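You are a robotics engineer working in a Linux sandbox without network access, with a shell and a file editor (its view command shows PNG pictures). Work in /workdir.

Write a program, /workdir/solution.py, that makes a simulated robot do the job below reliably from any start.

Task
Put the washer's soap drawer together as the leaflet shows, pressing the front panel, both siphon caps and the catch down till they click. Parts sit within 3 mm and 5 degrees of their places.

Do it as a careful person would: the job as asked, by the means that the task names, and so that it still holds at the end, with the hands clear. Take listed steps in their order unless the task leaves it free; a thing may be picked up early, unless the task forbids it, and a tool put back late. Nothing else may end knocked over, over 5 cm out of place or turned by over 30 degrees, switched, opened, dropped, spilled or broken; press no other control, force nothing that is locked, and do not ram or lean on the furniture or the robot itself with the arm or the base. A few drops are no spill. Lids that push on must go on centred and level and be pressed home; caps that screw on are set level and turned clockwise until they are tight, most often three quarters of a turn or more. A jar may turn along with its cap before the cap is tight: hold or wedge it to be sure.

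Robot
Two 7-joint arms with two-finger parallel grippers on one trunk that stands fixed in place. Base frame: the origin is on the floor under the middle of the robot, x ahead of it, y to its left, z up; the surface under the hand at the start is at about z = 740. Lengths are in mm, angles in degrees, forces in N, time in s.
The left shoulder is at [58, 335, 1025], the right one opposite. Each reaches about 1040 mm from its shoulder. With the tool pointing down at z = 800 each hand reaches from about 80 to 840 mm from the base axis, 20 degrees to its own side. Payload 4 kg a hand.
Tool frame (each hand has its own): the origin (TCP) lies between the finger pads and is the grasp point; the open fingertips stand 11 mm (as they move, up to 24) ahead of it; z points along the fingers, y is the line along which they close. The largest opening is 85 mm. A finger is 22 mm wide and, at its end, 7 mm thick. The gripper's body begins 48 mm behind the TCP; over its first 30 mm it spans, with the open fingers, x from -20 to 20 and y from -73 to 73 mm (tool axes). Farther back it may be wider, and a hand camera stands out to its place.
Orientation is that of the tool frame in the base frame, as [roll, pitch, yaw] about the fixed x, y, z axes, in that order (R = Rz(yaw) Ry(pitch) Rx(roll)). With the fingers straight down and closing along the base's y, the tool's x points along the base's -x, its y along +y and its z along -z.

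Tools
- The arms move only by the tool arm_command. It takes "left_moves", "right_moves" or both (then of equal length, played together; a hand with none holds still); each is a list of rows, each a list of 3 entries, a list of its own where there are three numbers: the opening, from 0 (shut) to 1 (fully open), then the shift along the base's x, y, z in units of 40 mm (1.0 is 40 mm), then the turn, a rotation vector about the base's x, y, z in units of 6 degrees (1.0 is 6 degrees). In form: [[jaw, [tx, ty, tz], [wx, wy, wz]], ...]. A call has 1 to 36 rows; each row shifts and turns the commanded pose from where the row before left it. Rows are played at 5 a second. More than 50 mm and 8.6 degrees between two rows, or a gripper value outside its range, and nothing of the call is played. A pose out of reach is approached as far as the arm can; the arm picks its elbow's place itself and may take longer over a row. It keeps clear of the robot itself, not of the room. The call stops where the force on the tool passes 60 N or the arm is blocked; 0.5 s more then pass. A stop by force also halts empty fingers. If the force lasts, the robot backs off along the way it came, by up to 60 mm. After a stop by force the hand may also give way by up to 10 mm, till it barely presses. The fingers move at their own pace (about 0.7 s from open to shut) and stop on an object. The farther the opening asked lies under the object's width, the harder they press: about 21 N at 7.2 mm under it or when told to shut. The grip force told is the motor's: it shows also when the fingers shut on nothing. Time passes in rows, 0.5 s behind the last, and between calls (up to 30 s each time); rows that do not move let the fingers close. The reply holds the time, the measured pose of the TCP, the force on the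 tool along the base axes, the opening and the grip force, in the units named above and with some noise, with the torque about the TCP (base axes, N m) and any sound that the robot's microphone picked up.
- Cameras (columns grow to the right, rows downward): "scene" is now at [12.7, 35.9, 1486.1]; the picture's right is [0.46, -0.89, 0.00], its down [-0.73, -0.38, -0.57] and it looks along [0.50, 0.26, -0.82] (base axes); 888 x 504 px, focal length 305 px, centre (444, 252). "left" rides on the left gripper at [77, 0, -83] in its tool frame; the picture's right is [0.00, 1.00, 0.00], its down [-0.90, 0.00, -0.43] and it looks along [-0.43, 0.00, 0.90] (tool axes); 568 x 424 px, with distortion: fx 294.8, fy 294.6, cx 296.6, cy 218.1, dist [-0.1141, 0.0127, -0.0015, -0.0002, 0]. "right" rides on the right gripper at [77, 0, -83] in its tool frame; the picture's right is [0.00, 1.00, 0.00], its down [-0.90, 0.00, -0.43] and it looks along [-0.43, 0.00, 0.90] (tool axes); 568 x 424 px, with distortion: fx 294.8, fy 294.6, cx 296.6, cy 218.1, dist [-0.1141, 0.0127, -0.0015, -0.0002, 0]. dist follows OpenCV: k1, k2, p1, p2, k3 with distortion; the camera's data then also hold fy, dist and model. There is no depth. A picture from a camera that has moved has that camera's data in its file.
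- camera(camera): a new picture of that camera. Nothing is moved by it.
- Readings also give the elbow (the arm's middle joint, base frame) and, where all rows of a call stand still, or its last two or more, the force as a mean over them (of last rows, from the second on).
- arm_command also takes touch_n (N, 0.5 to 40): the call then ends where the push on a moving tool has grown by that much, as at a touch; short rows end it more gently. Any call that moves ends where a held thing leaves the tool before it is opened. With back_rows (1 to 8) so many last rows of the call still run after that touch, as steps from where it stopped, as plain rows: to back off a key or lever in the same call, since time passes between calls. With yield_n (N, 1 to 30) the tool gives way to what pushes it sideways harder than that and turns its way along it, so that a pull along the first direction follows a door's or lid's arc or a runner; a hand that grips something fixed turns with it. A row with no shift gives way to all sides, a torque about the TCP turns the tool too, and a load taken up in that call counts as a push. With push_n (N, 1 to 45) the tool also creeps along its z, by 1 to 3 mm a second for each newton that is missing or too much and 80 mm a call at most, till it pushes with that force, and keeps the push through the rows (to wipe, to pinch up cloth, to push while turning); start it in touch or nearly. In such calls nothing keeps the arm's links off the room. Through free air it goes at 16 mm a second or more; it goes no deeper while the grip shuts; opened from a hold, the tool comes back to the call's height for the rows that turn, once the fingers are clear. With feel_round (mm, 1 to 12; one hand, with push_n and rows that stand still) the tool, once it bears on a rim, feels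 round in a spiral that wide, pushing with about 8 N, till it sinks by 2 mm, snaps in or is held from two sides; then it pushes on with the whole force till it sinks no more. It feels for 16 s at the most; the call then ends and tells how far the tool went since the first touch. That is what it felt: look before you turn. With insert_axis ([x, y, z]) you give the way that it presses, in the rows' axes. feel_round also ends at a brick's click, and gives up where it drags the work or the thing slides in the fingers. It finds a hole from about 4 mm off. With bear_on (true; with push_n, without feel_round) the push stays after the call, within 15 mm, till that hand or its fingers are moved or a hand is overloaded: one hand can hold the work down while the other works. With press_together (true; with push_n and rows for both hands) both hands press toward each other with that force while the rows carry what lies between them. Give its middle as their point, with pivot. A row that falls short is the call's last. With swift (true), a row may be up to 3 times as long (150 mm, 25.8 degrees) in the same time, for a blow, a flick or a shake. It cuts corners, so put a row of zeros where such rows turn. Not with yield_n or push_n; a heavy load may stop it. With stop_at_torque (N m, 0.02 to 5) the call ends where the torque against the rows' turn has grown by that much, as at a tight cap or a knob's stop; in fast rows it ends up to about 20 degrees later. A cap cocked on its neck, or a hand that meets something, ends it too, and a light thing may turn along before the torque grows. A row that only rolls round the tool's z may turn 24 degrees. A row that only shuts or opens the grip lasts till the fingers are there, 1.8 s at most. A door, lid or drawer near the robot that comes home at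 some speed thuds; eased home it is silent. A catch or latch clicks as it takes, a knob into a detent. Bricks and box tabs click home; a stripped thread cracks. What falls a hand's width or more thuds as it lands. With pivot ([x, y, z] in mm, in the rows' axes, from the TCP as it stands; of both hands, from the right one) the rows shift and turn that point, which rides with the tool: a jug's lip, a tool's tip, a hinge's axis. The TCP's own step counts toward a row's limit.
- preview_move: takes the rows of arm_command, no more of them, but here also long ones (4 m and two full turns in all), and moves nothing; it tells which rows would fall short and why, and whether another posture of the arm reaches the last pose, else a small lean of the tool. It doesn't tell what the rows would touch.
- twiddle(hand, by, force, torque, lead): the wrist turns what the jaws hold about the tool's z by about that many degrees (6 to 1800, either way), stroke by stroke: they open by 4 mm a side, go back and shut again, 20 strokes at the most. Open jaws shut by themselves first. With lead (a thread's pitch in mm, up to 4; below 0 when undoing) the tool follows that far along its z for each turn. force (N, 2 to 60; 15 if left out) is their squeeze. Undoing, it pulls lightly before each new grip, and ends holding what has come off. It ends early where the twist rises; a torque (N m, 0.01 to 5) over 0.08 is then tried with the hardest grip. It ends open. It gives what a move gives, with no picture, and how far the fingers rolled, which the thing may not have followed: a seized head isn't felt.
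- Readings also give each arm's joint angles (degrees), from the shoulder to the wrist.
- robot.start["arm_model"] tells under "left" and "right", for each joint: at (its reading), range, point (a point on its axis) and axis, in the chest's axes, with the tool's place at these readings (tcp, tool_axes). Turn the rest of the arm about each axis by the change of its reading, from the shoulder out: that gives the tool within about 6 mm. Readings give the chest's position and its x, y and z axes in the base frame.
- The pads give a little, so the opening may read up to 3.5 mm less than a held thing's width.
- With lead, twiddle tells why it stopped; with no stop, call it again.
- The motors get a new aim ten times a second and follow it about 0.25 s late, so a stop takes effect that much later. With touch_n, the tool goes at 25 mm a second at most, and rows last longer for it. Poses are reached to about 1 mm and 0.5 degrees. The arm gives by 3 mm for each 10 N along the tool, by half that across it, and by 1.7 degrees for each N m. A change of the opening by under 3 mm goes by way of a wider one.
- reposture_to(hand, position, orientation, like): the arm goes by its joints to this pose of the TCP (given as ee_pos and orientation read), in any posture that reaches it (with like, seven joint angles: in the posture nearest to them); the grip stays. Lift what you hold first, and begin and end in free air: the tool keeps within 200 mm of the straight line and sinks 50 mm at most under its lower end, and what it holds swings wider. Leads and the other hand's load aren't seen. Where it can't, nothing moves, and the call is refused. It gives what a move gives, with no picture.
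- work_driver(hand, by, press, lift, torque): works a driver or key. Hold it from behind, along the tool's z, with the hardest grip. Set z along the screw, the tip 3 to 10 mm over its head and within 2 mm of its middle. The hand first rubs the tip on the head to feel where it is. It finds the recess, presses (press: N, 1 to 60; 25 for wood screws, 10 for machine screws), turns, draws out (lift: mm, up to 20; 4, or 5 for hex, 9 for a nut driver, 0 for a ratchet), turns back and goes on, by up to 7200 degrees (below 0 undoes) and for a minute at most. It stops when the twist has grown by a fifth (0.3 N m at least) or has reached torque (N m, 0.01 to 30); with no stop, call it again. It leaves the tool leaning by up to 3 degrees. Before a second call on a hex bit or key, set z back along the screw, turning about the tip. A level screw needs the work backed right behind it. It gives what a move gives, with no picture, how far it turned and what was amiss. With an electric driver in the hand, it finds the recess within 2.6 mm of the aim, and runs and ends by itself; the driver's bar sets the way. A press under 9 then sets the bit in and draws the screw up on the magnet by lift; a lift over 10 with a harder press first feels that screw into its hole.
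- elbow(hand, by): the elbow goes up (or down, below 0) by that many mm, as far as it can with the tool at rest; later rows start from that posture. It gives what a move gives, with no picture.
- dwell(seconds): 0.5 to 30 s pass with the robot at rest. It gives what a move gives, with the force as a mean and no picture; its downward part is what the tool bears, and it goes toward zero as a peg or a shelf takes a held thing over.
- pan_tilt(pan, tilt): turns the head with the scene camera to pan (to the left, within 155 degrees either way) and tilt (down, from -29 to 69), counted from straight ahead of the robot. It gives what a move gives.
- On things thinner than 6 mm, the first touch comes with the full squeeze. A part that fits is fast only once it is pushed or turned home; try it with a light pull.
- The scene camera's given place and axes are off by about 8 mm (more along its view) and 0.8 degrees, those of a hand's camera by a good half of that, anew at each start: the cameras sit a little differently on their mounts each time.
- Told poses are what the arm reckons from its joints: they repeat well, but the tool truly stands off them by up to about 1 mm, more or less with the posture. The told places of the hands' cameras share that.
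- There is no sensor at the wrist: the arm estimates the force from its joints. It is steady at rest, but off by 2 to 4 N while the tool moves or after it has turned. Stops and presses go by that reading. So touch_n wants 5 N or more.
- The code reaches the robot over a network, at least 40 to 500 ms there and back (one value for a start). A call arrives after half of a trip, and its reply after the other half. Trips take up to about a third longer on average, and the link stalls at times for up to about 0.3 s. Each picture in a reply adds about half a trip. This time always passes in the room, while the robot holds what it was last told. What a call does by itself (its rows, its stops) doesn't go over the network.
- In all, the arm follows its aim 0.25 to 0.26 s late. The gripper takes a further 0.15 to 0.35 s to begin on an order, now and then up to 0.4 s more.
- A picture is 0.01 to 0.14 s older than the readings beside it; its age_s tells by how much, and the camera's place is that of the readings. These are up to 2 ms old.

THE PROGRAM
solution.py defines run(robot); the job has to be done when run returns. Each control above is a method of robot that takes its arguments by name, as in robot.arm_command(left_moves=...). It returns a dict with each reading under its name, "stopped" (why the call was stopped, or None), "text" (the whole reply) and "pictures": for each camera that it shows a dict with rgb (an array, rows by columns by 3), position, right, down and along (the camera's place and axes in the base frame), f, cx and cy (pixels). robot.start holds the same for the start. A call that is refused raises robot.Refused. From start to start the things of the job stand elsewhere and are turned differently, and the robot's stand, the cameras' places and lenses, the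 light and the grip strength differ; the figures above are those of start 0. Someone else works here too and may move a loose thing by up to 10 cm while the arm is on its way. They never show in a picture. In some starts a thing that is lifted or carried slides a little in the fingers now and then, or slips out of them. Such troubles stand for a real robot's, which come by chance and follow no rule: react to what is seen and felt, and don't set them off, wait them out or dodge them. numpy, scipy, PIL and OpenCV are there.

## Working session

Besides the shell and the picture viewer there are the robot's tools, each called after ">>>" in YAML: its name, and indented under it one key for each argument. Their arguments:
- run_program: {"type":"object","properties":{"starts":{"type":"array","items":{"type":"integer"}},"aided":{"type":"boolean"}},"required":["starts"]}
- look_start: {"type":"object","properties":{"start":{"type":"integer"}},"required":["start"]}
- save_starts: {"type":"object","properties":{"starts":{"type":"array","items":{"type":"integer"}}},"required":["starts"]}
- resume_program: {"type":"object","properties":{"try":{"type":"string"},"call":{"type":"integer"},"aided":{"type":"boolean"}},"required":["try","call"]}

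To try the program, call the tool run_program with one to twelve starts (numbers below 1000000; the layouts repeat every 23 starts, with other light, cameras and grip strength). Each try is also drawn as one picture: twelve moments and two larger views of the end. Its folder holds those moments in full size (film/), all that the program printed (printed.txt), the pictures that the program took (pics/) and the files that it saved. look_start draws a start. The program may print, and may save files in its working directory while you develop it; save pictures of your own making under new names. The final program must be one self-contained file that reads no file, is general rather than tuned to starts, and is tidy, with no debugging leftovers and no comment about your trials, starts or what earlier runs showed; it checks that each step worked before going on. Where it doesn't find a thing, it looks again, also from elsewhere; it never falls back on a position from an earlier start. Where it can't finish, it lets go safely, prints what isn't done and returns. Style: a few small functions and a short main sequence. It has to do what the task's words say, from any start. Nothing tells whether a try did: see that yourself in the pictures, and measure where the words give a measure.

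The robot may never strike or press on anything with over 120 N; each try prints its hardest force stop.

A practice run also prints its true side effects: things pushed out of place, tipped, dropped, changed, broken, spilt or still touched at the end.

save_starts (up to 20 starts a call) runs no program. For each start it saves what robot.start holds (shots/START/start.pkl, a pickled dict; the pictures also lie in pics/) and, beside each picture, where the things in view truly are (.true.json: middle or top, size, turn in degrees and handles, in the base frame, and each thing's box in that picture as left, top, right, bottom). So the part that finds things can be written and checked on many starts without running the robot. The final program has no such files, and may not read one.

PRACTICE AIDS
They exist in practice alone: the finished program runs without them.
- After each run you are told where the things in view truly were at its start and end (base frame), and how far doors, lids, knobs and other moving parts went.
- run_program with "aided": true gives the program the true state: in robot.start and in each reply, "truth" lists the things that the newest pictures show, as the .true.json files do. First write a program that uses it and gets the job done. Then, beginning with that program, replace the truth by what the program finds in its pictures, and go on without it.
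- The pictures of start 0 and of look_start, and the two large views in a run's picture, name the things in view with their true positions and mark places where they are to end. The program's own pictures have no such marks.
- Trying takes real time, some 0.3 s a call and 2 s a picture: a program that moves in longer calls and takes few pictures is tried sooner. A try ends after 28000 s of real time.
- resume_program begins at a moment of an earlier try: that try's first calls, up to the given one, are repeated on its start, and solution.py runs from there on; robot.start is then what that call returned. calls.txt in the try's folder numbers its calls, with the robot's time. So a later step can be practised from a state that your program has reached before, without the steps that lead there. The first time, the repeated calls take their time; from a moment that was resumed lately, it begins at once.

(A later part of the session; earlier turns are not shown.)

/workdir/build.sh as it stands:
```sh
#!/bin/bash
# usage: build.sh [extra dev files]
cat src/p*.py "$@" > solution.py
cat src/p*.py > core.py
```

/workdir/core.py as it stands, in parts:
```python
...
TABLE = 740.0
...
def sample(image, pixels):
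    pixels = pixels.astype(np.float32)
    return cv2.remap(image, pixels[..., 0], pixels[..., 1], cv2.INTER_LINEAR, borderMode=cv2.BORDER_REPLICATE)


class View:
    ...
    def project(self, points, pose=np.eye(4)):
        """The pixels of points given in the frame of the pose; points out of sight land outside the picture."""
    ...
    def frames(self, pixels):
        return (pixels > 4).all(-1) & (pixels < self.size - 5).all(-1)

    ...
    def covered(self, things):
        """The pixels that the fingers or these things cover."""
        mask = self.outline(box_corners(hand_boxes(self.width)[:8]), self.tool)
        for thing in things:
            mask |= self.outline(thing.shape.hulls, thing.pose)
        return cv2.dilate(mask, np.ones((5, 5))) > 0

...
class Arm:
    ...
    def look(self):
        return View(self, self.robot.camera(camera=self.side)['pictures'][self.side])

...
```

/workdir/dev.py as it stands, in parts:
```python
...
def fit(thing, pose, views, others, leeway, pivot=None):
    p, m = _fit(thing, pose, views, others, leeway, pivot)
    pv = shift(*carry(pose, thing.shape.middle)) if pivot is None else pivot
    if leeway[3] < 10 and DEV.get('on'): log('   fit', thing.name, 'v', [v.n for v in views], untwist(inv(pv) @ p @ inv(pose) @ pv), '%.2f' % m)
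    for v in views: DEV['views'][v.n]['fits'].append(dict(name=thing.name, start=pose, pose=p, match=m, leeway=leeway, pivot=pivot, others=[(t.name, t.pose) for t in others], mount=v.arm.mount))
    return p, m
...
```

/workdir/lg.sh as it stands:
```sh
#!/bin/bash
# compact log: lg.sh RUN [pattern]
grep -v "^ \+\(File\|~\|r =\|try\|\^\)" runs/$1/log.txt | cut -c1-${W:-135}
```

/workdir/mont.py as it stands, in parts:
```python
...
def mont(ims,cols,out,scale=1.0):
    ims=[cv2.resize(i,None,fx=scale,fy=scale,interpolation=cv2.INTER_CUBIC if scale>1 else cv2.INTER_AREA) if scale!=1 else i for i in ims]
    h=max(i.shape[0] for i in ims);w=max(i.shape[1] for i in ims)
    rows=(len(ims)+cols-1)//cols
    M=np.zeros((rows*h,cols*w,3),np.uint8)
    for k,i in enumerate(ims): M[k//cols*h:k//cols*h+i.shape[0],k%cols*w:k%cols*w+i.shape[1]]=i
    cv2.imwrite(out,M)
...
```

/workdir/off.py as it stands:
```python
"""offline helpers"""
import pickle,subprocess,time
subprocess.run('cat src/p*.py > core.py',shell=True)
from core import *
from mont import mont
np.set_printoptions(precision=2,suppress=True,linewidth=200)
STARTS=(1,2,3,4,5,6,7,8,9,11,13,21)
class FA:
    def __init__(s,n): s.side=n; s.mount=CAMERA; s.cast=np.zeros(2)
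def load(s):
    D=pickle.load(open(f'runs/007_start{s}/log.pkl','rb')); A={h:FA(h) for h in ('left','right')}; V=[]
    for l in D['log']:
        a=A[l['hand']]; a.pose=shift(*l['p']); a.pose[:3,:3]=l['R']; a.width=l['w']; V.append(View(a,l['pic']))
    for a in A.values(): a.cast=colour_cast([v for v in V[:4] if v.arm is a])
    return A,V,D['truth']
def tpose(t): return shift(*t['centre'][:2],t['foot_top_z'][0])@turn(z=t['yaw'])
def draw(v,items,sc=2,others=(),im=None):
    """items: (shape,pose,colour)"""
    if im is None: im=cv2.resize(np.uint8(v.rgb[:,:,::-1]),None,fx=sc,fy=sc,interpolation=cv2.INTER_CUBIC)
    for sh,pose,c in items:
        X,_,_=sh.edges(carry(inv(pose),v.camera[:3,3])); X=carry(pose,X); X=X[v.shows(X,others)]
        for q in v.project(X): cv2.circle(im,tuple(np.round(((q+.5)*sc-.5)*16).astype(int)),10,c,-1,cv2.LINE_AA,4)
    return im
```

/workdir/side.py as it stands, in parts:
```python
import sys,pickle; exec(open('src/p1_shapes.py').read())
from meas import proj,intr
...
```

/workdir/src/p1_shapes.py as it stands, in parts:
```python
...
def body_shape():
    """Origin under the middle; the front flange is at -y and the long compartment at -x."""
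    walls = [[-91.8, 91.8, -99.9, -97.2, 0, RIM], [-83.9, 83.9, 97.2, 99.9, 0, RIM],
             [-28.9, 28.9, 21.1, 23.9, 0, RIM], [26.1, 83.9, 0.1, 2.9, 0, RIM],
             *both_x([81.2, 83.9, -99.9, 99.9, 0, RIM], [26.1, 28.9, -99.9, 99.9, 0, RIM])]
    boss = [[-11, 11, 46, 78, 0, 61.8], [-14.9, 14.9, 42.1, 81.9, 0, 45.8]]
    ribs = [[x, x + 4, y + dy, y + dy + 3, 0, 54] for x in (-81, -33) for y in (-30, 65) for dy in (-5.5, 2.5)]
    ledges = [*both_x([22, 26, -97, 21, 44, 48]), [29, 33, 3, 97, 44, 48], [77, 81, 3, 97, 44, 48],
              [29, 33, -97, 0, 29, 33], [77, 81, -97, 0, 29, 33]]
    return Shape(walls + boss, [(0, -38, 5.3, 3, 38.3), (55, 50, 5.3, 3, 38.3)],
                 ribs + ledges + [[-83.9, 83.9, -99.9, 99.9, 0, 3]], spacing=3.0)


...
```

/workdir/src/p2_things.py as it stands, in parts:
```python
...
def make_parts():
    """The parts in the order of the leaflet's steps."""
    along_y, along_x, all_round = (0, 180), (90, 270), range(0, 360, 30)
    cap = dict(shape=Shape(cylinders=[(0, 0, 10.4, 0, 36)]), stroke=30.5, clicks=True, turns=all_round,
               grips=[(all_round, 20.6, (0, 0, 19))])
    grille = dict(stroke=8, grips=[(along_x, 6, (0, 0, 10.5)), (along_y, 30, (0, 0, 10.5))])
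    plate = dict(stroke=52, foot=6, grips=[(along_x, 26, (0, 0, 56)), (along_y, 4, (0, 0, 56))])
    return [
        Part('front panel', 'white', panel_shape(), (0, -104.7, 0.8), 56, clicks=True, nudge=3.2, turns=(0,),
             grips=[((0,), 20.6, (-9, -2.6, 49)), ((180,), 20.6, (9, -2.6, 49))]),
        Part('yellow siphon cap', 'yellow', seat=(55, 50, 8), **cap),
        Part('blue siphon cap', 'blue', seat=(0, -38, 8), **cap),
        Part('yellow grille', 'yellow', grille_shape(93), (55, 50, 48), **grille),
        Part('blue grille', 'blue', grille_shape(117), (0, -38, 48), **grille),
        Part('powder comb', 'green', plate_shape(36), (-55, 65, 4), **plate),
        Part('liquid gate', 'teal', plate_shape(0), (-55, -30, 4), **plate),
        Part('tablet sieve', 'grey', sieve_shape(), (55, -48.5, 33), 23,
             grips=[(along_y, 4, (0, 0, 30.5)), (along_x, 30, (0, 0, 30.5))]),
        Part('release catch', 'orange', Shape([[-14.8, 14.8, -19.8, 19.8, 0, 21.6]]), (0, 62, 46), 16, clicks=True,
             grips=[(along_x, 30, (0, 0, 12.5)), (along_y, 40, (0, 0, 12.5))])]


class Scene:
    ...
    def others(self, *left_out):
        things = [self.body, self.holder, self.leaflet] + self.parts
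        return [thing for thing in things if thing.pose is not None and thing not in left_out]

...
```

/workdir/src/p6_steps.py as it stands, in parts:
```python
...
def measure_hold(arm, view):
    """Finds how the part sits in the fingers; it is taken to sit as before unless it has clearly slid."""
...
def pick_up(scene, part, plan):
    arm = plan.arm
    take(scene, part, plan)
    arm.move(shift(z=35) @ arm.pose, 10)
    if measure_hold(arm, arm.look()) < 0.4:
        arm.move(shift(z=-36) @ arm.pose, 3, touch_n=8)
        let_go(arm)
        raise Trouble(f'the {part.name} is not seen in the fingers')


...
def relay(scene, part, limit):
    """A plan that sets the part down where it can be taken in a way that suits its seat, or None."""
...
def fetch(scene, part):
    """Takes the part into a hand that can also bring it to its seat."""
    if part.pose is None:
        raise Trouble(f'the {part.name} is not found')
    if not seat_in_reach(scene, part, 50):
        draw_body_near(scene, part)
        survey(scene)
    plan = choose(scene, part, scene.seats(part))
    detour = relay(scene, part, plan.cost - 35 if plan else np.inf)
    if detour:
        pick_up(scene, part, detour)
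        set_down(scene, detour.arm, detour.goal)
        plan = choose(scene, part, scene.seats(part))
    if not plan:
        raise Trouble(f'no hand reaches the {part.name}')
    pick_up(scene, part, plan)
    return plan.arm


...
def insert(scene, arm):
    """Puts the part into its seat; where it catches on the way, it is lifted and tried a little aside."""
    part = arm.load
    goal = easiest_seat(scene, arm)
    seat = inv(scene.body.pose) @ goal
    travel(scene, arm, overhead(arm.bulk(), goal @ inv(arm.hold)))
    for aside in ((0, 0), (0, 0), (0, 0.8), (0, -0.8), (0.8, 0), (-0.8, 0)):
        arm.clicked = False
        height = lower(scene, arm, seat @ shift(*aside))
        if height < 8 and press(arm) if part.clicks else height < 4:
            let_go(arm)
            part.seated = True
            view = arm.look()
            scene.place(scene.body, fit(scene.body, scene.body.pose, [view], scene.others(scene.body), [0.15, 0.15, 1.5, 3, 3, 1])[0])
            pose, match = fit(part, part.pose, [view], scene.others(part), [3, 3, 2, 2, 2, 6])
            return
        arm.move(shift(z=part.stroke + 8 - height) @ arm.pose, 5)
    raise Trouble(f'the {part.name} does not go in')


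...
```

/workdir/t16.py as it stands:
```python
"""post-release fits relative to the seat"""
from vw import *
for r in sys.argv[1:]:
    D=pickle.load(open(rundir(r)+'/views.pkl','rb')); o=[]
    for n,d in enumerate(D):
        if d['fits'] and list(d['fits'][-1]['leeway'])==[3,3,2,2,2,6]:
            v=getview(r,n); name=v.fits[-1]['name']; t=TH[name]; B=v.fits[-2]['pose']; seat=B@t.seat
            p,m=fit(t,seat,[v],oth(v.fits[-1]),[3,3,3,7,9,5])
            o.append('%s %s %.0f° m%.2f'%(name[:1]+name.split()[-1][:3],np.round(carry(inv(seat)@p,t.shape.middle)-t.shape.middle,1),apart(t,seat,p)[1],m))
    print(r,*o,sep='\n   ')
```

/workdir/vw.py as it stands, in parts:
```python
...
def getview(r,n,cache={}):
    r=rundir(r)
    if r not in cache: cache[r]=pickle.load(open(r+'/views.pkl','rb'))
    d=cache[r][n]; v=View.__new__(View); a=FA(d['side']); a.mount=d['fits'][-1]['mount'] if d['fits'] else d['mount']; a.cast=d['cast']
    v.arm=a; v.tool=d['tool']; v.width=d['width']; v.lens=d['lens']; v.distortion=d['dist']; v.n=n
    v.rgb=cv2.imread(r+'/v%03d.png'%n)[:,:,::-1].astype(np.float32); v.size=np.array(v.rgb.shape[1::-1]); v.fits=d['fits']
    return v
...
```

View /workdir/v/a.png

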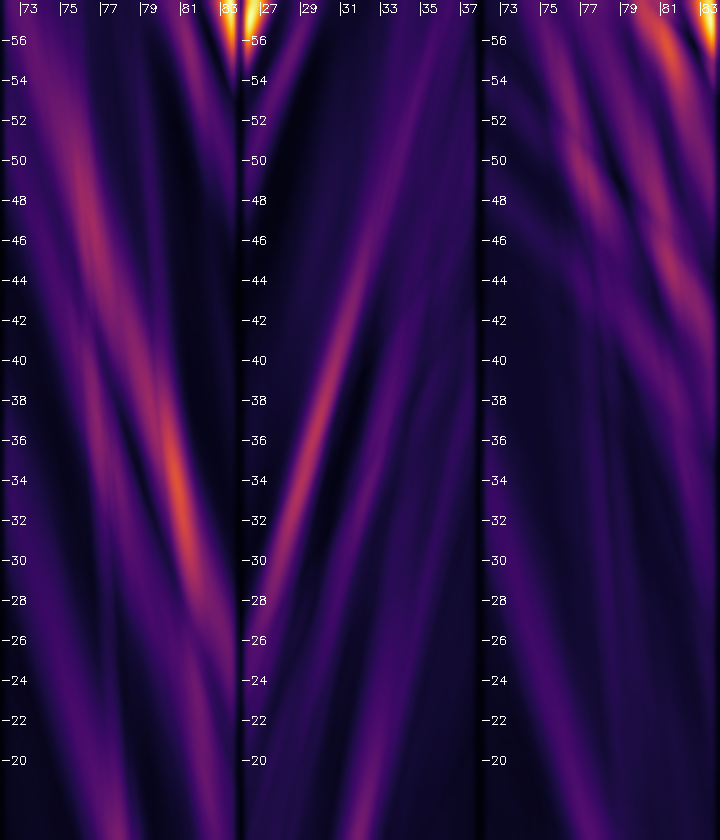

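```bash
cd /workdir; python3 - <<'EOF'
p='src/p1_shapes.py'; s=open(p).read()
s=s.replace("[29, 33, -97, 0, 29, 33], [77, 81, -97, 0, 29, 33]","[29, 33, -97, 0, 30, 34], [77, 81, -97, 0, 30, 34]"); open(p,'w').write(s)
p='src/p2_things.py'; s=open(p).read()
s=s.replace("(55, -48.5, 33), 23","(55, -48.5, 34), 22"); open(p,'w').write(s)
p='src/p6_steps.py'; s=open(p).read()
s=s.replace("if measure_hold(arm, arm.look()) < 0.4:","if measure_hold(arm, arm.look()) < 0.3:")
s=s.replace("detour = relay(","detour = not part.foot and relay(")
s=s.replace("""            pose, match = fit(part, part.pose, [view], scene.others(part), [3, 3, 2, 2, 2, 6])
""","""            pose, match = fit(part, part.pose, [view], scene.others(part), [2, 2, 3, 9, 9, 1])
""")
open(p,'w').write(s)
EOF
./build.sh dev.py
```

```text
(no output)
```

>>> run_program:
  starts: [54,55,56,57,58,59,61,62]

```text
start 54: the program ran to its end; ended at 217 s after 102 calls; force stops 0; side effects: cajetin panel is still touched; picture: runs/017_start54/film.png
truly, at the start (base frame, mm): soap drawer body middle [707.0, 103.0, 771.0], turned 92.0 degrees; blue grille middle [509.0, 136.0, 753.0], turned 20.0 degrees; yellow grille middle [494.0, -94.0, 753.0], turned -110.0 degrees; tablet sieve middle [798.0, -184.0, 762.0], turned 141.0 degrees; liquid gate middle [618.0, -79.0, 781.0], turned -96.0 degrees; powder comb middle [657.0, -83.0, 781.0], turned -96.0 degrees; blue siphon cap middle [741.0, 250.0, 758.0], turned 29.0 degrees; yellow siphon cap middle [793.0, -35.0, 758.0], turned -79.0 degrees; release catch middle [532.0, 276.0, 751.0], turned -80.0 degrees; drawer front panel middle [554.0, 388.0, 773.0], turned 153.0 degrees; small pine holder middle [638.0, -81.0,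 753.0], turned -6.0 degrees
truly, at the end (base frame, mm): soap drawer body middle [708.0, 82.0, 771.0], turned 141.0 degrees; blue grille middle [509.0, 136.0, 753.0], turned 20.0 degrees; yellow grille middle [494.0, -94.0, 753.0], turned -110.0 degrees; tablet sieve middle [798.0, -184.0, 762.0], turned 141.0 degrees; liquid gate middle [618.0, -79.0, 781.0], turned -96.0 degrees; powder comb middle [657.0, -83.0, 781.0], turned -96.0 degrees; blue siphon cap middle [741.0, 250.0, 758.0], turned 29.0 degrees; yellow siphon cap middle [793.0, -35.0, 758.0], turned -79.0 degrees; release catch middle [532.0, 276.0, 751.0], turned -80.0 degrees; drawer front panel middle [705.0, 250.0, 1041.0], turned 8.0 degrees; small pine holder middle [638.0, -81.0, 753.0], turned -6.0 degrees; leaflet middle [967.0, 119.0, 873.0], turned -78.0 degrees
Looking again: the front panel slipped out of the fingers
Looking again: the left hand finds no way
Looking again: the left hand finds no way
Looking again: the left hand finds no way
Looking again: the left hand finds no way
olution.py", line 1094, in assemble
    raise Trouble(f'the {part.name} could not be put in')
<run_path>.Trouble: the front panel could not be put in

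start 55: the program ran to its end; ended at 483 s after 263 calls; force stops 0; side effects: none; picture: runs/017_start55/film.png
truly, at the start (base frame, mm): soap drawer body middle [678.0, -44.0, 771.0], turned -88.0 degrees; blue grille middle [516.0, 16.0, 753.0], turned -6.0 degrees; yellow grille middle [524.0, -282.0, 753.0], turned -126.0 degrees; tablet sieve middle [651.0, -271.0, 762.0], turned 46.0 degrees; liquid gate middle [813.0, -338.0, 781.0], turned -67.0 degrees; powder comb middle [850.0, -322.0, 781.0], turned -67.0 degrees; blue siphon cap middle [744.0, 103.0, 758.0], turned -102.0 degrees; yellow siphon cap middle [702.0, -171.0, 758.0], turned 180.0 degrees; release catch middle [628.0, 153.0, 751.0], turned 52.0 degrees; drawer front panel middle [747.0, 256.0, 773.0], turned 62.0 degrees; small pine holder middle [831.0, -330.0, 753.0], turned 23.0 degrees
truly, at the end (base frame, mm): soap drawer body middle [683.0, -45.0, 771.0], turned -88.0 degrees; blue grille middle [645.0, -46.0, 801.0], turned 92.0 degrees; yellow grille middle [735.0, -98.0, 801.0], turned -88.0 degrees; tablet sieve middle [636.0, -102.0, 796.0], turned 92.0 degrees; liquid gate middle [651.0, 8.0, 779.0], turned -88.0 degrees; powder comb middle [746.0, 12.0, 779.0], turned -88.0 degrees; blue siphon cap middle [645.0, -47.0, 766.0], turned -164.0 degrees; release catch middle [745.0, -43.0, 797.0], turned 92.0 degrees; drawer front panel middle [578.0, -49.0, 774.0], turned -88.0 degrees
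Looking again: the tablet sieve slipped out of the fingers
Looking again: the tablet sieve slipped out of the fingers

start 56: the program ran to its end; ended at 399 s after 224 calls; force stops 0; side effects: none; picture: runs/017_start56/film.png
truly, at the start (base frame, mm): soap drawer body middle [678.0, 18.0, 771.0], turned 15.0 degrees; blue grille middle [507.0, 75.0, 753.0], turned -171.0 degrees; yellow grille middle [599.0, -380.0, 753.0], turned 79.0 degrees; tablet sieve middle [524.0, -257.0, 762.0], turned -18.0 degrees; liquid gate middle [799.0, -255.0, 781.0], turned -78.0 degrees; powder comb middle [839.0, -247.0, 781.0], turned -78.0 degrees; blue siphon cap middle [681.0, 179.0, 758.0], turned -110.0 degrees; yellow siphon cap middle [605.0, -162.0, 758.0], turned -119.0 degrees; release catch middle [544.0, 184.0, 751.0], turned -156.0 degrees; drawer front panel middle [611.0, 333.0, 773.0], turned 37.0 degrees; small pine holder middle [819.0, -251.0, 753.0], turned 12.0 degrees
truly, at the end (base frame, mm): soap drawer body middle [679.0, 20.0, 771.0], turned 14.0 degrees; blue grille middle [689.0, -16.0, 801.0], turned -166.0 degrees; yellow grille middle [720.0, 82.0, 801.0], turned 14.0 degrees; tablet sieve middle [744.0, -14.0, 796.0], turned 14.0 degrees; liquid gate middle [634.0, -22.0, 779.0], turned 15.0 degrees; powder comb middle [610.0, 69.0, 779.0], turned 14.0 degrees; yellow siphon cap middle [720.0, 82.0, 766.0], turned -45.0 degrees; release catch middle [664.0, 80.0, 797.0], turned -166.0 degrees; drawer front panel middle [705.0, -82.0, 774.0], turned 14.0 degrees

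start 57: the program ran to its end; ended at 424 s after 240 calls; force stops 0; side effects: none; picture: runs/017_start57/film.png
truly, at the start (base frame, mm): soap drawer body middle [489.0, -2.0, 771.0], turned -173.0 degrees; blue grille middle [713.0, -39.0, 753.0], turned 169.0 degrees; yellow grille middle [645.0, -202.0, 753.0], turned -112.0 degrees; tablet sieve middle [580.0, -311.0, 762.0], turned -95.0 degrees; liquid gate middle [720.0, -305.0, 781.0], turned -98.0 degrees; powder comb middle [760.0, -310.0, 781.0], turned -98.0 degrees; blue siphon cap middle [729.0, 180.0, 758.0], turned -61.0 degrees; yellow siphon cap middle [737.0, -222.0, 758.0], turned -167.0 degrees; release catch middle [502.0, 175.0, 751.0], turned 33.0 degrees; drawer front panel middle [653.0, 173.0, 773.0], turned -98.0 degrees; small pine holder middle [740.0, -308.0, 753.0], turned -8.0 degrees
truly, at the end (base frame, mm): soap drawer body middle [491.0, -6.0, 771.0], turned -172.0 degrees; blue grille middle [486.0, 32.0, 801.0], turned -173.0 degrees; yellow grille middle [444.0, -62.0, 801.0], turned 8.0 degrees; tablet sieve middle [430.0, 35.0, 796.0], turned -172.0 degrees; liquid gate middle [542.0, 32.0, 779.0], turned 7.0 degrees; powder comb middle [554.0, -62.0, 779.0], turned 7.0 degrees; blue siphon cap middle [486.0, 32.0, 766.0], turned -104.0 degrees; yellow siphon cap middle [443.0, -63.0, 766.0], turned 81.0 degrees; release catch middle [500.0, -67.0, 797.0], turned 8.0 degrees; drawer front panel middle [477.0, 98.0, 774.0], turned -172.0 degrees
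Looking again: the blue grille is not where it was

start 58: the program ran to its end; ended at 467 s after 246 calls; force stops 0; side effects: none; picture: runs/017_start58/film.png
truly, at the start (base frame, mm): soap drawer body middle [687.0, -17.0, 771.0], turned 177.0 degrees; blue grille middle [583.0, 166.0, 753.0], turned -169.0 degrees; yellow grille middle [528.0, -281.0, 753.0], turned 168.0 degrees; tablet sieve middle [526.0, -99.0, 762.0], turned -18.0 degrees; liquid gate middle [715.0, -232.0, 781.0], turned -103.0 degrees; powder comb middle [754.0, -241.0, 781.0], turned -103.0 degrees; blue siphon cap middle [704.0, 172.0, 758.0], turned -86.0 degrees; yellow siphon cap middle [659.0, -192.0, 758.0], turned -109.0 degrees; release catch middle [475.0, 74.0, 751.0], turned 4.0 degrees; drawer front panel middle [601.0, 313.0, 773.0], turned 163.0 degrees
truly, at the end (base frame, mm): soap drawer body middle [688.0, -36.0, 771.0], turned 177.0 degrees; blue grille middle [691.0, 2.0, 801.0], turned 177.0 degrees; yellow grille middle [631.0, -83.0, 801.0], turned 177.0 degrees; tablet sieve middle [636.0, 16.0, 796.0], turned -4.0 degrees; liquid gate middle [745.0, -9.0, 779.0], turned 177.0 degrees; powder comb middle [739.0, -103.0, 779.0], turned 176.0 degrees; blue siphon cap middle [690.0, 2.0, 766.0], turned -87.0 degrees; release catch middle [685.0, -97.0, 797.0], turned -4.0 degrees; drawer front panel middle [694.0, 69.0, 774.0], turned 177.0 degrees

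start 59: the program ran to its end; ended at 421 s after 226 calls; force stops 0; side effects: none; picture: runs/017_start59/film.png
truly, at the start (base frame, mm): soap drawer body middle [650.0, 19.0, 771.0], turned -3.0 degrees; blue grille middle [651.0, 211.0, 753.0], turned -46.0 degrees; yellow grille middle [533.0, -227.0, 753.0], turned 163.0 degrees; tablet sieve middle [506.0, 38.0, 762.0], turned 1.0 degrees; liquid gate middle [825.0, -245.0, 781.0], turned -71.0 degrees; powder comb middle [863.0, -232.0, 781.0], turned -71.0 degrees; blue siphon cap middle [769.0, 192.0, 758.0], turned -87.0 degrees; yellow siphon cap middle [731.0, -177.0, 758.0], turned -124.0 degrees; release catch middle [486.0, 152.0, 751.0], turned -110.0 degrees; drawer front panel middle [645.0, 334.0, 773.0], turned 1.0 degrees
truly, at the end (base frame, mm): soap drawer body middle [652.0, 20.0, 771.0], turned -3.0 degrees; blue grille middle [650.0, -18.0, 801.0], turned 177.0 degrees; yellow grille middle [709.0, 67.0, 801.0], turned 177.0 degrees; tablet sieve middle [705.0, -32.0, 796.0], turned -3.0 degrees; liquid gate middle [595.0, -7.0, 779.0], turned -3.0 degrees; powder comb middle [601.0, 88.0, 779.0], turned -3.0 degrees; yellow siphon cap middle [710.0, 67.0, 766.0], turned -127.0 degrees; release catch middle [655.0, 82.0, 797.0], turned 177.0 degrees; drawer front panel middle [647.0, -85.0, 774.0], turned -3.0 degrees

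start 61: the program ran to its end; ended at 509 s after 284 calls; force stops 0; side effects: none; picture: runs/017_start61/film.png
truly, at the start (base frame, mm): soap drawer body middle [649.0, 0.0, 771.0], turned 89.0 degrees; blue grille middle [443.0, 65.0, 753.0], turned -175.0 degrees; yellow grille middle [448.0, -99.0, 753.0], turned 15.0 degrees; tablet sieve middle [477.0, -323.0, 762.0], turned -67.0 degrees; liquid gate middle [531.0, -193.0, 781.0], turned -93.0 degrees; powder comb middle [571.0, -195.0, 781.0], turned -93.0 degrees; blue siphon cap middle [708.0, 163.0, 758.0], turned 73.0 degrees; yellow siphon cap middle [646.0, -133.0, 758.0], turned -75.0 degrees; release catch middle [567.0, 176.0, 751.0], turned -13.0 degrees; drawer front panel middle [620.0, 300.0, 773.0], turned -12.0 degrees; small pine holder middle [551.0, -194.0, 753.0], turned -3.0 degrees
truly, at the end (base frame, mm): soap drawer body middle [648.0, 1.0, 771.0], turned 89.0 degrees; blue grille middle [687.0, 0.0, 801.0], turned -91.0 degrees; yellow grille middle [599.0, 56.0, 801.0], turned 89.0 degrees; tablet sieve middle [698.0, 55.0, 796.0], turned -91.0 degrees; liquid gate middle [678.0, -54.0, 779.0], turned -91.0 degrees; powder comb middle [583.0, -54.0, 779.0], turned -91.0 degrees; yellow siphon cap middle [599.0, 56.0, 766.0], turned 71.0 degrees; release catch middle [586.0, 2.0, 797.0], turned 89.0 degrees; drawer front panel middle [753.0, -1.0, 774.0], turned 89.0 degrees; small pine holder middle [550.0, -194.0, 753.0], turned -3.0 degrees
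Looking again: the powder comb is not where it was
Looking again: the powder comb is not where it was
Looking again: the powder comb is not where it was
Looking again: the drawer body is not where it was

start 62: the program ran to its end; ended at 387 s after 229 calls; force stops 0; side effects: none; picture: runs/017_start62/film.png
truly, at the start (base frame, mm): soap drawer body middle [652.0, 47.0, 771.0], turned -6.0 degrees; blue grille middle [525.0, 297.0, 753.0], turned -72.0 degrees; yellow grille middle [626.0, -120.0, 753.0], turned 105.0 degrees; tablet sieve middle [498.0, -103.0, 762.0], turned 10.0 degrees; liquid gate middle [587.0, -234.0, 781.0], turned -102.0 degrees; powder comb middle [627.0, -242.0, 781.0], turned -102.0 degrees; blue siphon cap middle [807.0, 137.0, 758.0], turned -130.0 degrees; yellow siphon cap middle [755.0, -110.0, 758.0], turned -95.0 degrees; release catch middle [457.0, 114.0, 751.0], turned -86.0 degrees; drawer front panel middle [692.0, 351.0, 773.0], turned -112.0 degrees; small pine holder middle [607.0, -238.0, 753.0], turned -12.0 degrees
truly, at the end (base frame, mm): soap drawer body middle [655.0, 51.0, 771.0], turned -6.0 degrees; blue grille middle [651.0, 13.0, 801.0], turned 174.0 degrees; yellow grille middle [714.0, 95.0, 801.0], turned 174.0 degrees; tablet sieve middle [704.0, -2.0, 796.0], turned -6.0 degrees; liquid gate middle [597.0, 27.0, 779.0], turned -6.0 degrees; powder comb middle [607.0, 121.0, 779.0], turned -6.0 degrees; yellow siphon cap middle [714.0, 95.0, 766.0], turned -175.0 degrees; release catch middle [661.0, 113.0, 797.0], turned 175.0 degrees; drawer front panel middle [644.0, -54.0, 774.0], turned -6.0 degrees; small pine holder middle [606.0, -238.0, 753.0], turned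 -12.0 degrees
```

```bash
cd /workdir; W=150 ./lg.sh 017_start54 | grep -v "find \(blue\|yellow\|tablet\|release\|liquid\|powder\)\|leaflet\|fit \(tablet\|release\|liquid\|powder\|blue\|yellow\)\|fit front panel v \[[0-9]*,\|fit drawer body v \[[0-9]*\] .* 0.[0-4]" | sed -n '4,40p'; echo; W=150 ./lg.sh 017_start55 | awk '/PICK tablet/{f=1} /PICK release/{f=0} f' | grep "PICK\|held\|TROUBLE\|>\|find tablet"; echo; W=150 ./lg.sh 017_start61 | awk '/PICK powder/{f=1} /PICK liquid/{f=0} f' | grep "PICK\|held\|TROUBLE\|>\|find powder\|fit powder comb v \[[0-9]*\]" | head -24
```

```text
  53.1 find front panel [552.7 387.3 740.  153.1   0. ] 0.68
  76.1 BODY SLID [706.4  82.1 740.  142.2   0. ]
  91.3 find body [707.2  81.2 739.4 141.3   0.1] 0.93
  91.3 find front panel [552.1 386.9 740.  153.2   0. ] 0.74
  91.3 PICK front panel left 20.6 tilt 8 [552.1 386.9 740.  153.2   0. ]
 107.7    fit front panel v [16] [-0.  -0.   0.1  1.5  0.5  0.1] 0.92
 111.1    fit front panel v [17] [-0.  -0.   0.1  0.5 -0.3  0.1] 0.88
 114.5 TROUBLE in fetch the front panel slipped out of the fingers
 130.1 find body [707.4  81.4 739.4 141.3   0.1] 0.94
 130.1 find front panel [550.3 384.9 740.  153.1   0. ] 0.71
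 130.1 PICK front panel left 20.6 tilt 8 [550.3 384.9 740.  153.1   0. ]
 146.2    fit front panel v [22] [-0.   0.   0.1  1.1 -0.   0.1] 0.93
 149.7    fit front panel v [23] [ 0. -0. -0. -0. -0.  0.] 0.90
 153.0    fit front panel v [24] [ 0.3  0.7  0.1  0.2 -0.8 -0.3] 0.87
 153.0    fit front panel v [24] [ 0.2 -0.2  0.  -0.  -0.1 -0.5] 0.87
 153.0   held 20.8 [-0.2  0.9  0.  -1.3 -0.3  0.4]
 153.0 TROUBLE in insert the left hand finds no way
 168.9 find body [707.6  81.3 739.6 141.4   0. ] 0.92
 168.9 TROUBLE in insert the left hand finds no way
 185.1 find body [707.6  81.4 739.6 141.4   0.1] 0.90
 185.1 TROUBLE in insert the left hand finds no way
 201.1 find body [707.4  81.8 739.1 141.4   0.1] 0.88
 201.1 TROUBLE in insert the left hand finds no way
 216.8 find body [707.3  81.5 739.4 141.4   0.1] 0.91
 216.8 TROUBLE in assemble the front panel could not be put in
 216.8 Traceback (most recent call last):
    assemble(scene, part)
    raise Trouble(f'the {part.name} could not be put in')
<run_path>.Trouble: the front panel could not be put in

 216.8 END cpu 50

 336.2 PICK tablet sieve right 4 tilt 0 [ 649.8 -270.4  740.1   45.9    0. ]
 347.6 TROUBLE in fetch the tablet sieve slipped out of the fingers
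 364.4 find tablet sieve [ 650.7 -270.2  740.  -134.3    0. ] 0.80
 364.4 PICK tablet sieve right 4 tilt 0 [ 650.7 -270.2  740.  -134.3    0. ]
 383.8 TROUBLE in fetch the tablet sieve slipped out of the fingers
 400.9 find tablet sieve [ 650.9 -270.9  740.1   45.5    0. ] 0.75
 400.9 PICK tablet sieve right 4 tilt 0 [ 650.9 -270.9  740.1   45.5    0. ]
 420.4   held 4.0 [-0.   1.1  0.  -0.8  0.3  0.3]
 436.3    > right stopped in row 16 (right hand): TOUCH | 

 255.8 PICK powder comb right 26 tilt 0 [ 569.5 -195.8  746.   -93.6    0. ]
 264.8    fit powder comb v [54] [ 0.3 -0.2  0.8  0.6 -0.1  0. ] 0.43
 264.8 TROUBLE in fetch the powder comb is not where it was
 278.7 find powder comb [ 569.3 -196.2  746.   -93.7    0. ] 0.45
 278.7 PICK powder comb right 26 tilt 0 [ 569.3 -196.2  746.   -93.7    0. ]
 291.1    fit powder comb v [59] [ 0.1 -0.2  0.8  0.8  0.3 -0. ] 0.44
 291.1 TROUBLE in fetch the powder comb is not where it was
 305.1 find powder comb [ 569.9 -195.7  746.   -91.9    0. ] 0.42
 305.1 PICK powder comb right 26 tilt 0 [ 569.9 -195.7  746.   -91.9    0. ]
 317.6    fit powder comb v [64] [ 0.1 -0.6 -0.6  0.1 -0.1  0. ] 0.45
 317.6 TROUBLE in fetch the powder comb is not where it was
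 331.6 find powder comb [ 569.5 -196.   746.   -94.7    0. ] 0.46
 331.6 PICK powder comb left 26 tilt 8 [ 569.5 -196.   746.   -94.7    0. ]
 344.1    fit powder comb v [69] [-0.1 -0.2  1.7  1.2 -0.1  0. ] 0.70
 347.5    fit powder comb v [70] [-0.1 -0.1  0.1 -0.2  0.1 -0. ] 0.78
 350.8    fit powder comb v [71] [-0.2 -1.1 -0.1  0.6  0.4  0. ] 0.90
 350.8    fit powder comb v [71] [-0.  -0.3  0.   0.3 -0.  -0.1] 0.90
 350.8   held 25.9 [-1.  -0.7  0.2  0.6 -0.7  0.4]
 354.3    fit powder comb v [72] [-0.4 -0.4 -0.1  0.1  0.2 -0.2] 0.89
 354.3    fit powder comb v [72] [-0.1 -0.1 -0.   0.3 -0.1 -0.3] 0.90
 354.3 TROUBLE in insert the drawer body is not where it was
 377.4    fit powder comb v [77] [-0.2 -0.4 -0.2  0.1  0.3 -0.2] 0.90
 377.4    fit powder comb v [77] [-0.1 -0.2 -0.   0.4 -0.1 -0.5] 0.91
 379.3    fit powder comb v [78] [-0.2 -0.4  0.   0.1  0.3 -0.2] 0.86
```

```bash
cd /workdir; grep -n "" runs/017_start55/calls.txt | sed -n '205,228p' | cut -c1-170; grep -n "" runs/017_start54/calls.txt | sed -n '44,60p' | cut -c1-170
```

```text
205:205 380.1 s camera
206:206 382.0 s arm_command
207:207 383.8 s arm_command
208:208 385.5 s arm_command
209:209 387.3 s arm_command
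210:210 391.6 s arm_command
211:211 391.9 s camera
212:212 394.6 s arm_command
213:213 394.8 s camera
214:214 397.9 s arm_command
215:215 398.2 s camera
216:216 400.9 s arm_command
217:217 401.2 s camera
218:218 408.1 s arm_command
219:219 412.7 s arm_command
220:220 412.9 s camera
221:221 414.3 s arm_command
222:222 416.6 s arm_command
223:223 416.9 s camera
224:224 418.6 s arm_command
225:225 420.4 s arm_command
226:226 420.7 s camera
227:227 423.6 s arm_command
228:228 423.9 s camera
44:44 107.7 s arm_command
45:45 107.8 s camera
46:46 108.9 s arm_command
47:47 111.1 s arm_command
48:48 111.2 s camera
49:49 112.9 s arm_command
50:50 114.5 s arm_command
51:51 115.9 s arm_command
52:52 116.9 s arm_command
53:53 121.9 s arm_command
54:54 122.0 s camera
55:55 124.5 s arm_command
56:56 124.6 s camera
57:57 127.5 s arm_command
58:58 127.6 s camera
59:59 130.1 s arm_command
60:60 130.2 s camera
```

```bash
cd /workdir; W=150 ./lg.sh 017_start61 | grep "v \[72\]"; python3 vw.py 017_start61 2.5 2 170,90,420,300 54 54r && cp v/a.png v/b.png;  python3 vw.py 017_start61 1.1 2 - 72 77; python3 -c "
import cv2,numpy as np
a,b=cv2.imread('v/b.png'),cv2.imread('v/a.png'); w=min(a.shape[1],b.shape[1])
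cv2.imwrite('v/a.png',np.vstack([a[:,:w],b[:,:w]]))"
```

```text
 354.3    fit powder comb v [72] [-0.4 -0.4 -0.1  0.1  0.2 -0.2] 0.89
 354.3    fit powder comb v [72] [-0.1 -0.1 -0.   0.3 -0.1 -0.3] 0.90
 354.3    fit drawer body v [72] [ 0.  -0.  -0.  -0.5  1.3 -0.4] 0.36
```

View /workdir/v/a.png

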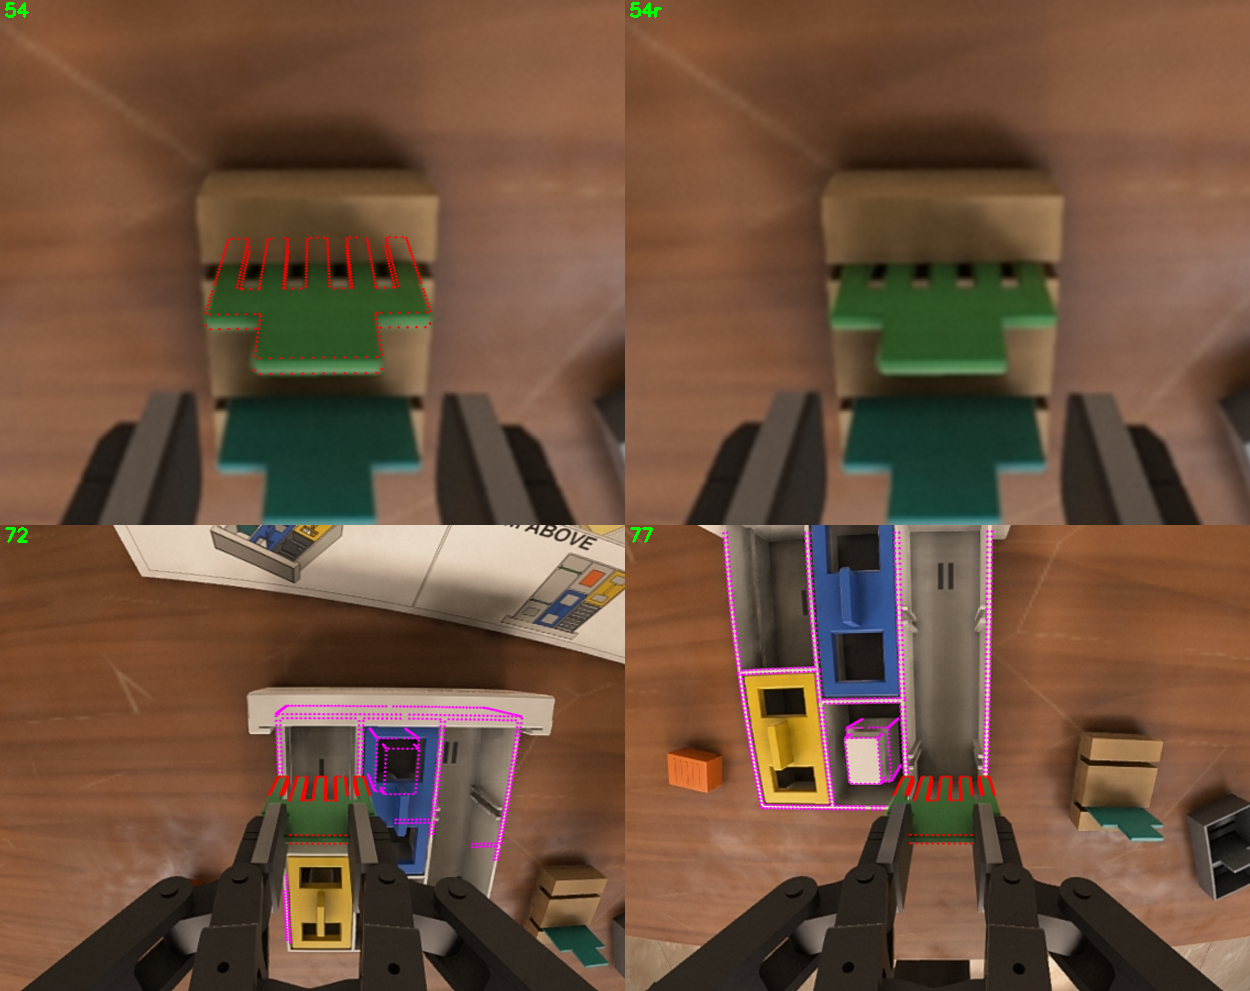

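```bash
cd /workdir
cp -r src src_v1; ./lg.sh 017_start61 | grep "find liquid\|find body" | head -8
for s in 55 56 57 58 59 61 62; do ./lg.sh 017_start$s | grep "  down\|press\|snap\|click" | sed 's/.*down \[\(.*\)\] F.*/d \1/; s/.*press \([0-9]*\) \[\(.*\)\] F.*/p\1 \2/; s/.*heard: \([a-z]*\).*/\1/' | awk '{printf "%s%s ", $1, (NF>1?":"$NF:"")}'; echo; done
sed -i 's/==\[3,3,2,2,2,6\]/==[2,2,3,9,9,1]/; s/\[3,3,3,7,9,5\]/[2,2,3,9,9,1]/; s/sep=.*/sep=" | ")/; s/name=v.fits\[-1\]\[.name.\];/name=v.fits[-1]["name"];/' t16.py; python3 t16.py 017_start55 017_start56 017_start57 017_start58 017_start59 017_start61 017_start62 | sed 's/\(fpan\|ycap\|bcap\|rcat\)[^|]*|\?//g'
```

```text
  11.4 find body [654.9  -4.7 736.8  89.    0.6] 0.91
  52.0 find liquid gate [ 534.9 -197.3  746.   -91.2    0. ] 0.28
 278.7 find body [648.4  -0.  739.5  89.2   0.2] 0.79
 278.7 find liquid gate [ 534.6 -198.9  746.    86.9    0. ] 0.25
 305.1 find body [647.9   0.1 739.5  89.2   0.2] 0.80
 305.1 find liquid gate [ 534.9 -197.6  746.   -91.1    0. ] 0.27
 331.6 find body [651.8  -0.7 738.3 -90.9   0.2] 0.66
 331.6 find liquid gate [ 534.6 -204.4  746.   -91.     0. ] 0.36
snap d:-1.4 d:-1.5 snap p16:-0.2 d:-1.2 snap p16:0.5 d:-1. d:-0.5 d:0.5 d:4. d:-0.1 snap d:-0.5 
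snap d:-0.3 d:-1.6 snap p16:-0.5 d:-2.2 snap p16:-1. d:-1. d:-0.2 d:-0.1 d:-0. d:0.5 snap d:-0.7 
d:-4.1 p16:-1.3 snap p28:-1.3 snap d:-0.3 d:-1.4 snap p16:-0.1 d:-0.6 d:-0.6 d:-0. d:0.2 d:0.5 snap d:-0.5 
snap d:0.9 d:-1. snap p16:-0.1 d:-0.9 snap p16:-0. d:-0.7 d:-0.9 d:0.2 d:0.4 d:0.7 snap d:-0.7 
snap d:0.5 d:-0.3 snap p16:0.6 d:-1.5 snap p16:-0.1 d:1. d:-0.7 d:0.3 d:-0. d:0.4 snap d:-0.1 
snap d:-1.4 d:-1.5 snap p16:-0.3 d:-1.1 snap p16:0.5 d:-0.7 d:-1. d:0.3 d:0.5 d:0.1 snap d:-0.4 
d:-4.7 p16:-4.6 p28:-4.4 snap p40:-1.1 d:0. snap p16:1.7 d:-0.9 snap p16:-0.3 d:-1.3 d:0. d:-0.2 d:-0.3 d:0.5 snap d:-0.4 
017_start55 |    ygri [-0.3  0.1  0.1] 1° m0.84 | bgri [-0.1  0.  -0.3] 1° m0.75 | pcom [-0.4  0.3 -0.1] 0° m0.47 | lgat [ 0.2  0.1 -0. ] 1° m0.76 | tsie [-0.7  0.   0.2] 1° m0.95 | 
017_start56 |    ygri [-0.1 -0.5  0.3] 1° m0.76 | bgri [ 0.2  0.2 -0.2] 0° m0.87 | pcom [ 0.3 -0.1  0.1] 1° m0.43 | lgat [0.8 0.4 0.1] 0° m0.64 | tsie [ 0.3 -0.3 -0.2] 1° m0.81 | 
017_start57 |    ygri [-0.2  0.3 -0.6] 1° m0.87 | bgri [ 0.2 -0.1  0.4] 2° m0.79 | pcom [ 0.5 -0.7  0.2] 0° m0.31 | lgat [-0.2 -0.6  0. ] 0° m0.95 | tsie [-1.   0.1  1. ] 2° m0.95 | 
017_start58 |    ygri [ 0.1  0.5 -0.2] 1° m0.90 | bgri [0.1 0.2 0.1] 1° m0.89 | pcom [ 3.6 -0.4 -0.1] 2° m0.97 | lgat [-0.8 -0.1 -0.1] 1° m1.00 | tsie [-1.3 -0.1  0.6] 2° m0.90 | 
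017_start59 |    ygri [-0.8  0.   0.7] 2° m0.82 | bgri [-0.4  0.5  1.2] 1° m0.90 | pcom [ 0.3  0.1 -0.1] 0° m0.54 | lgat [-0.4 -0.1  0.1] 0° m0.65 | tsie [0.5 0.2 1.1] 2° m0.83 | 
017_start61 |    ygri [-0.3  0.1 -0.4] 0° m0.89 | bgri [-0.5  0.1 -0.1] 1° m0.80 | pcom [-0.7 -0.5  0.5] 0° m0.26 | lgat [ 0.3 -0.5  0.3] 0° m0.61 | tsie [1.  0.1 1.3] 2° m1.00 | 
017_start62 |    ygri [-0.5 -0.1  0.5] 1° m0.79 | bgri [ 0.4  0.7 -0.2] 1° m0.86 | pcom [0.  0.6 0.4] 1° m0.29 | lgat [-0.1  1.   0.3] 0° m0.63 | tsie [ 0.7 -1.9  0.2] 2° m0.85 | 
```

```bash
cd /workdir; cat > t19.py <<'EOF'
"""table plan from the survey views"""
from vw import *
ims=[]
for r in sys.argv[1:]:
    g=np.stack(np.meshgrid(np.arange(1150,200,-4.),np.arange(900,-900,-4.),TABLE,indexing='ij'),-1)[:,:,0]
    im=np.zeros(g.shape[:2]+(3,),np.uint8)
    for n in (1,3,0,2):
        v=getview(r,n); px=v.project(g); ok=v.frames(px)&(sample(np.float32(v.covered([])),px)<.5); im[ok]=sample(v.rgb,px)[ok][:,::-1]
    cv2.rectangle(im,(int((900-600)/4),int((1150-1000)/4)),(int(1500/4),int((1150-345)/4)),(0,255,0),1); cv2.putText(im,r[4:],(4,16),0,.5,(0,255,0),1); ims.append(im)
mont(ims,3,'v/a.png')
EOF
python3 t19.py 017_start54 017_start55 017_start56 017_start57 017_start58 017_start59 017_start61 017_start62 016_start46 016_start47 016_start52 015_start3
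```

```text
(no output)
```

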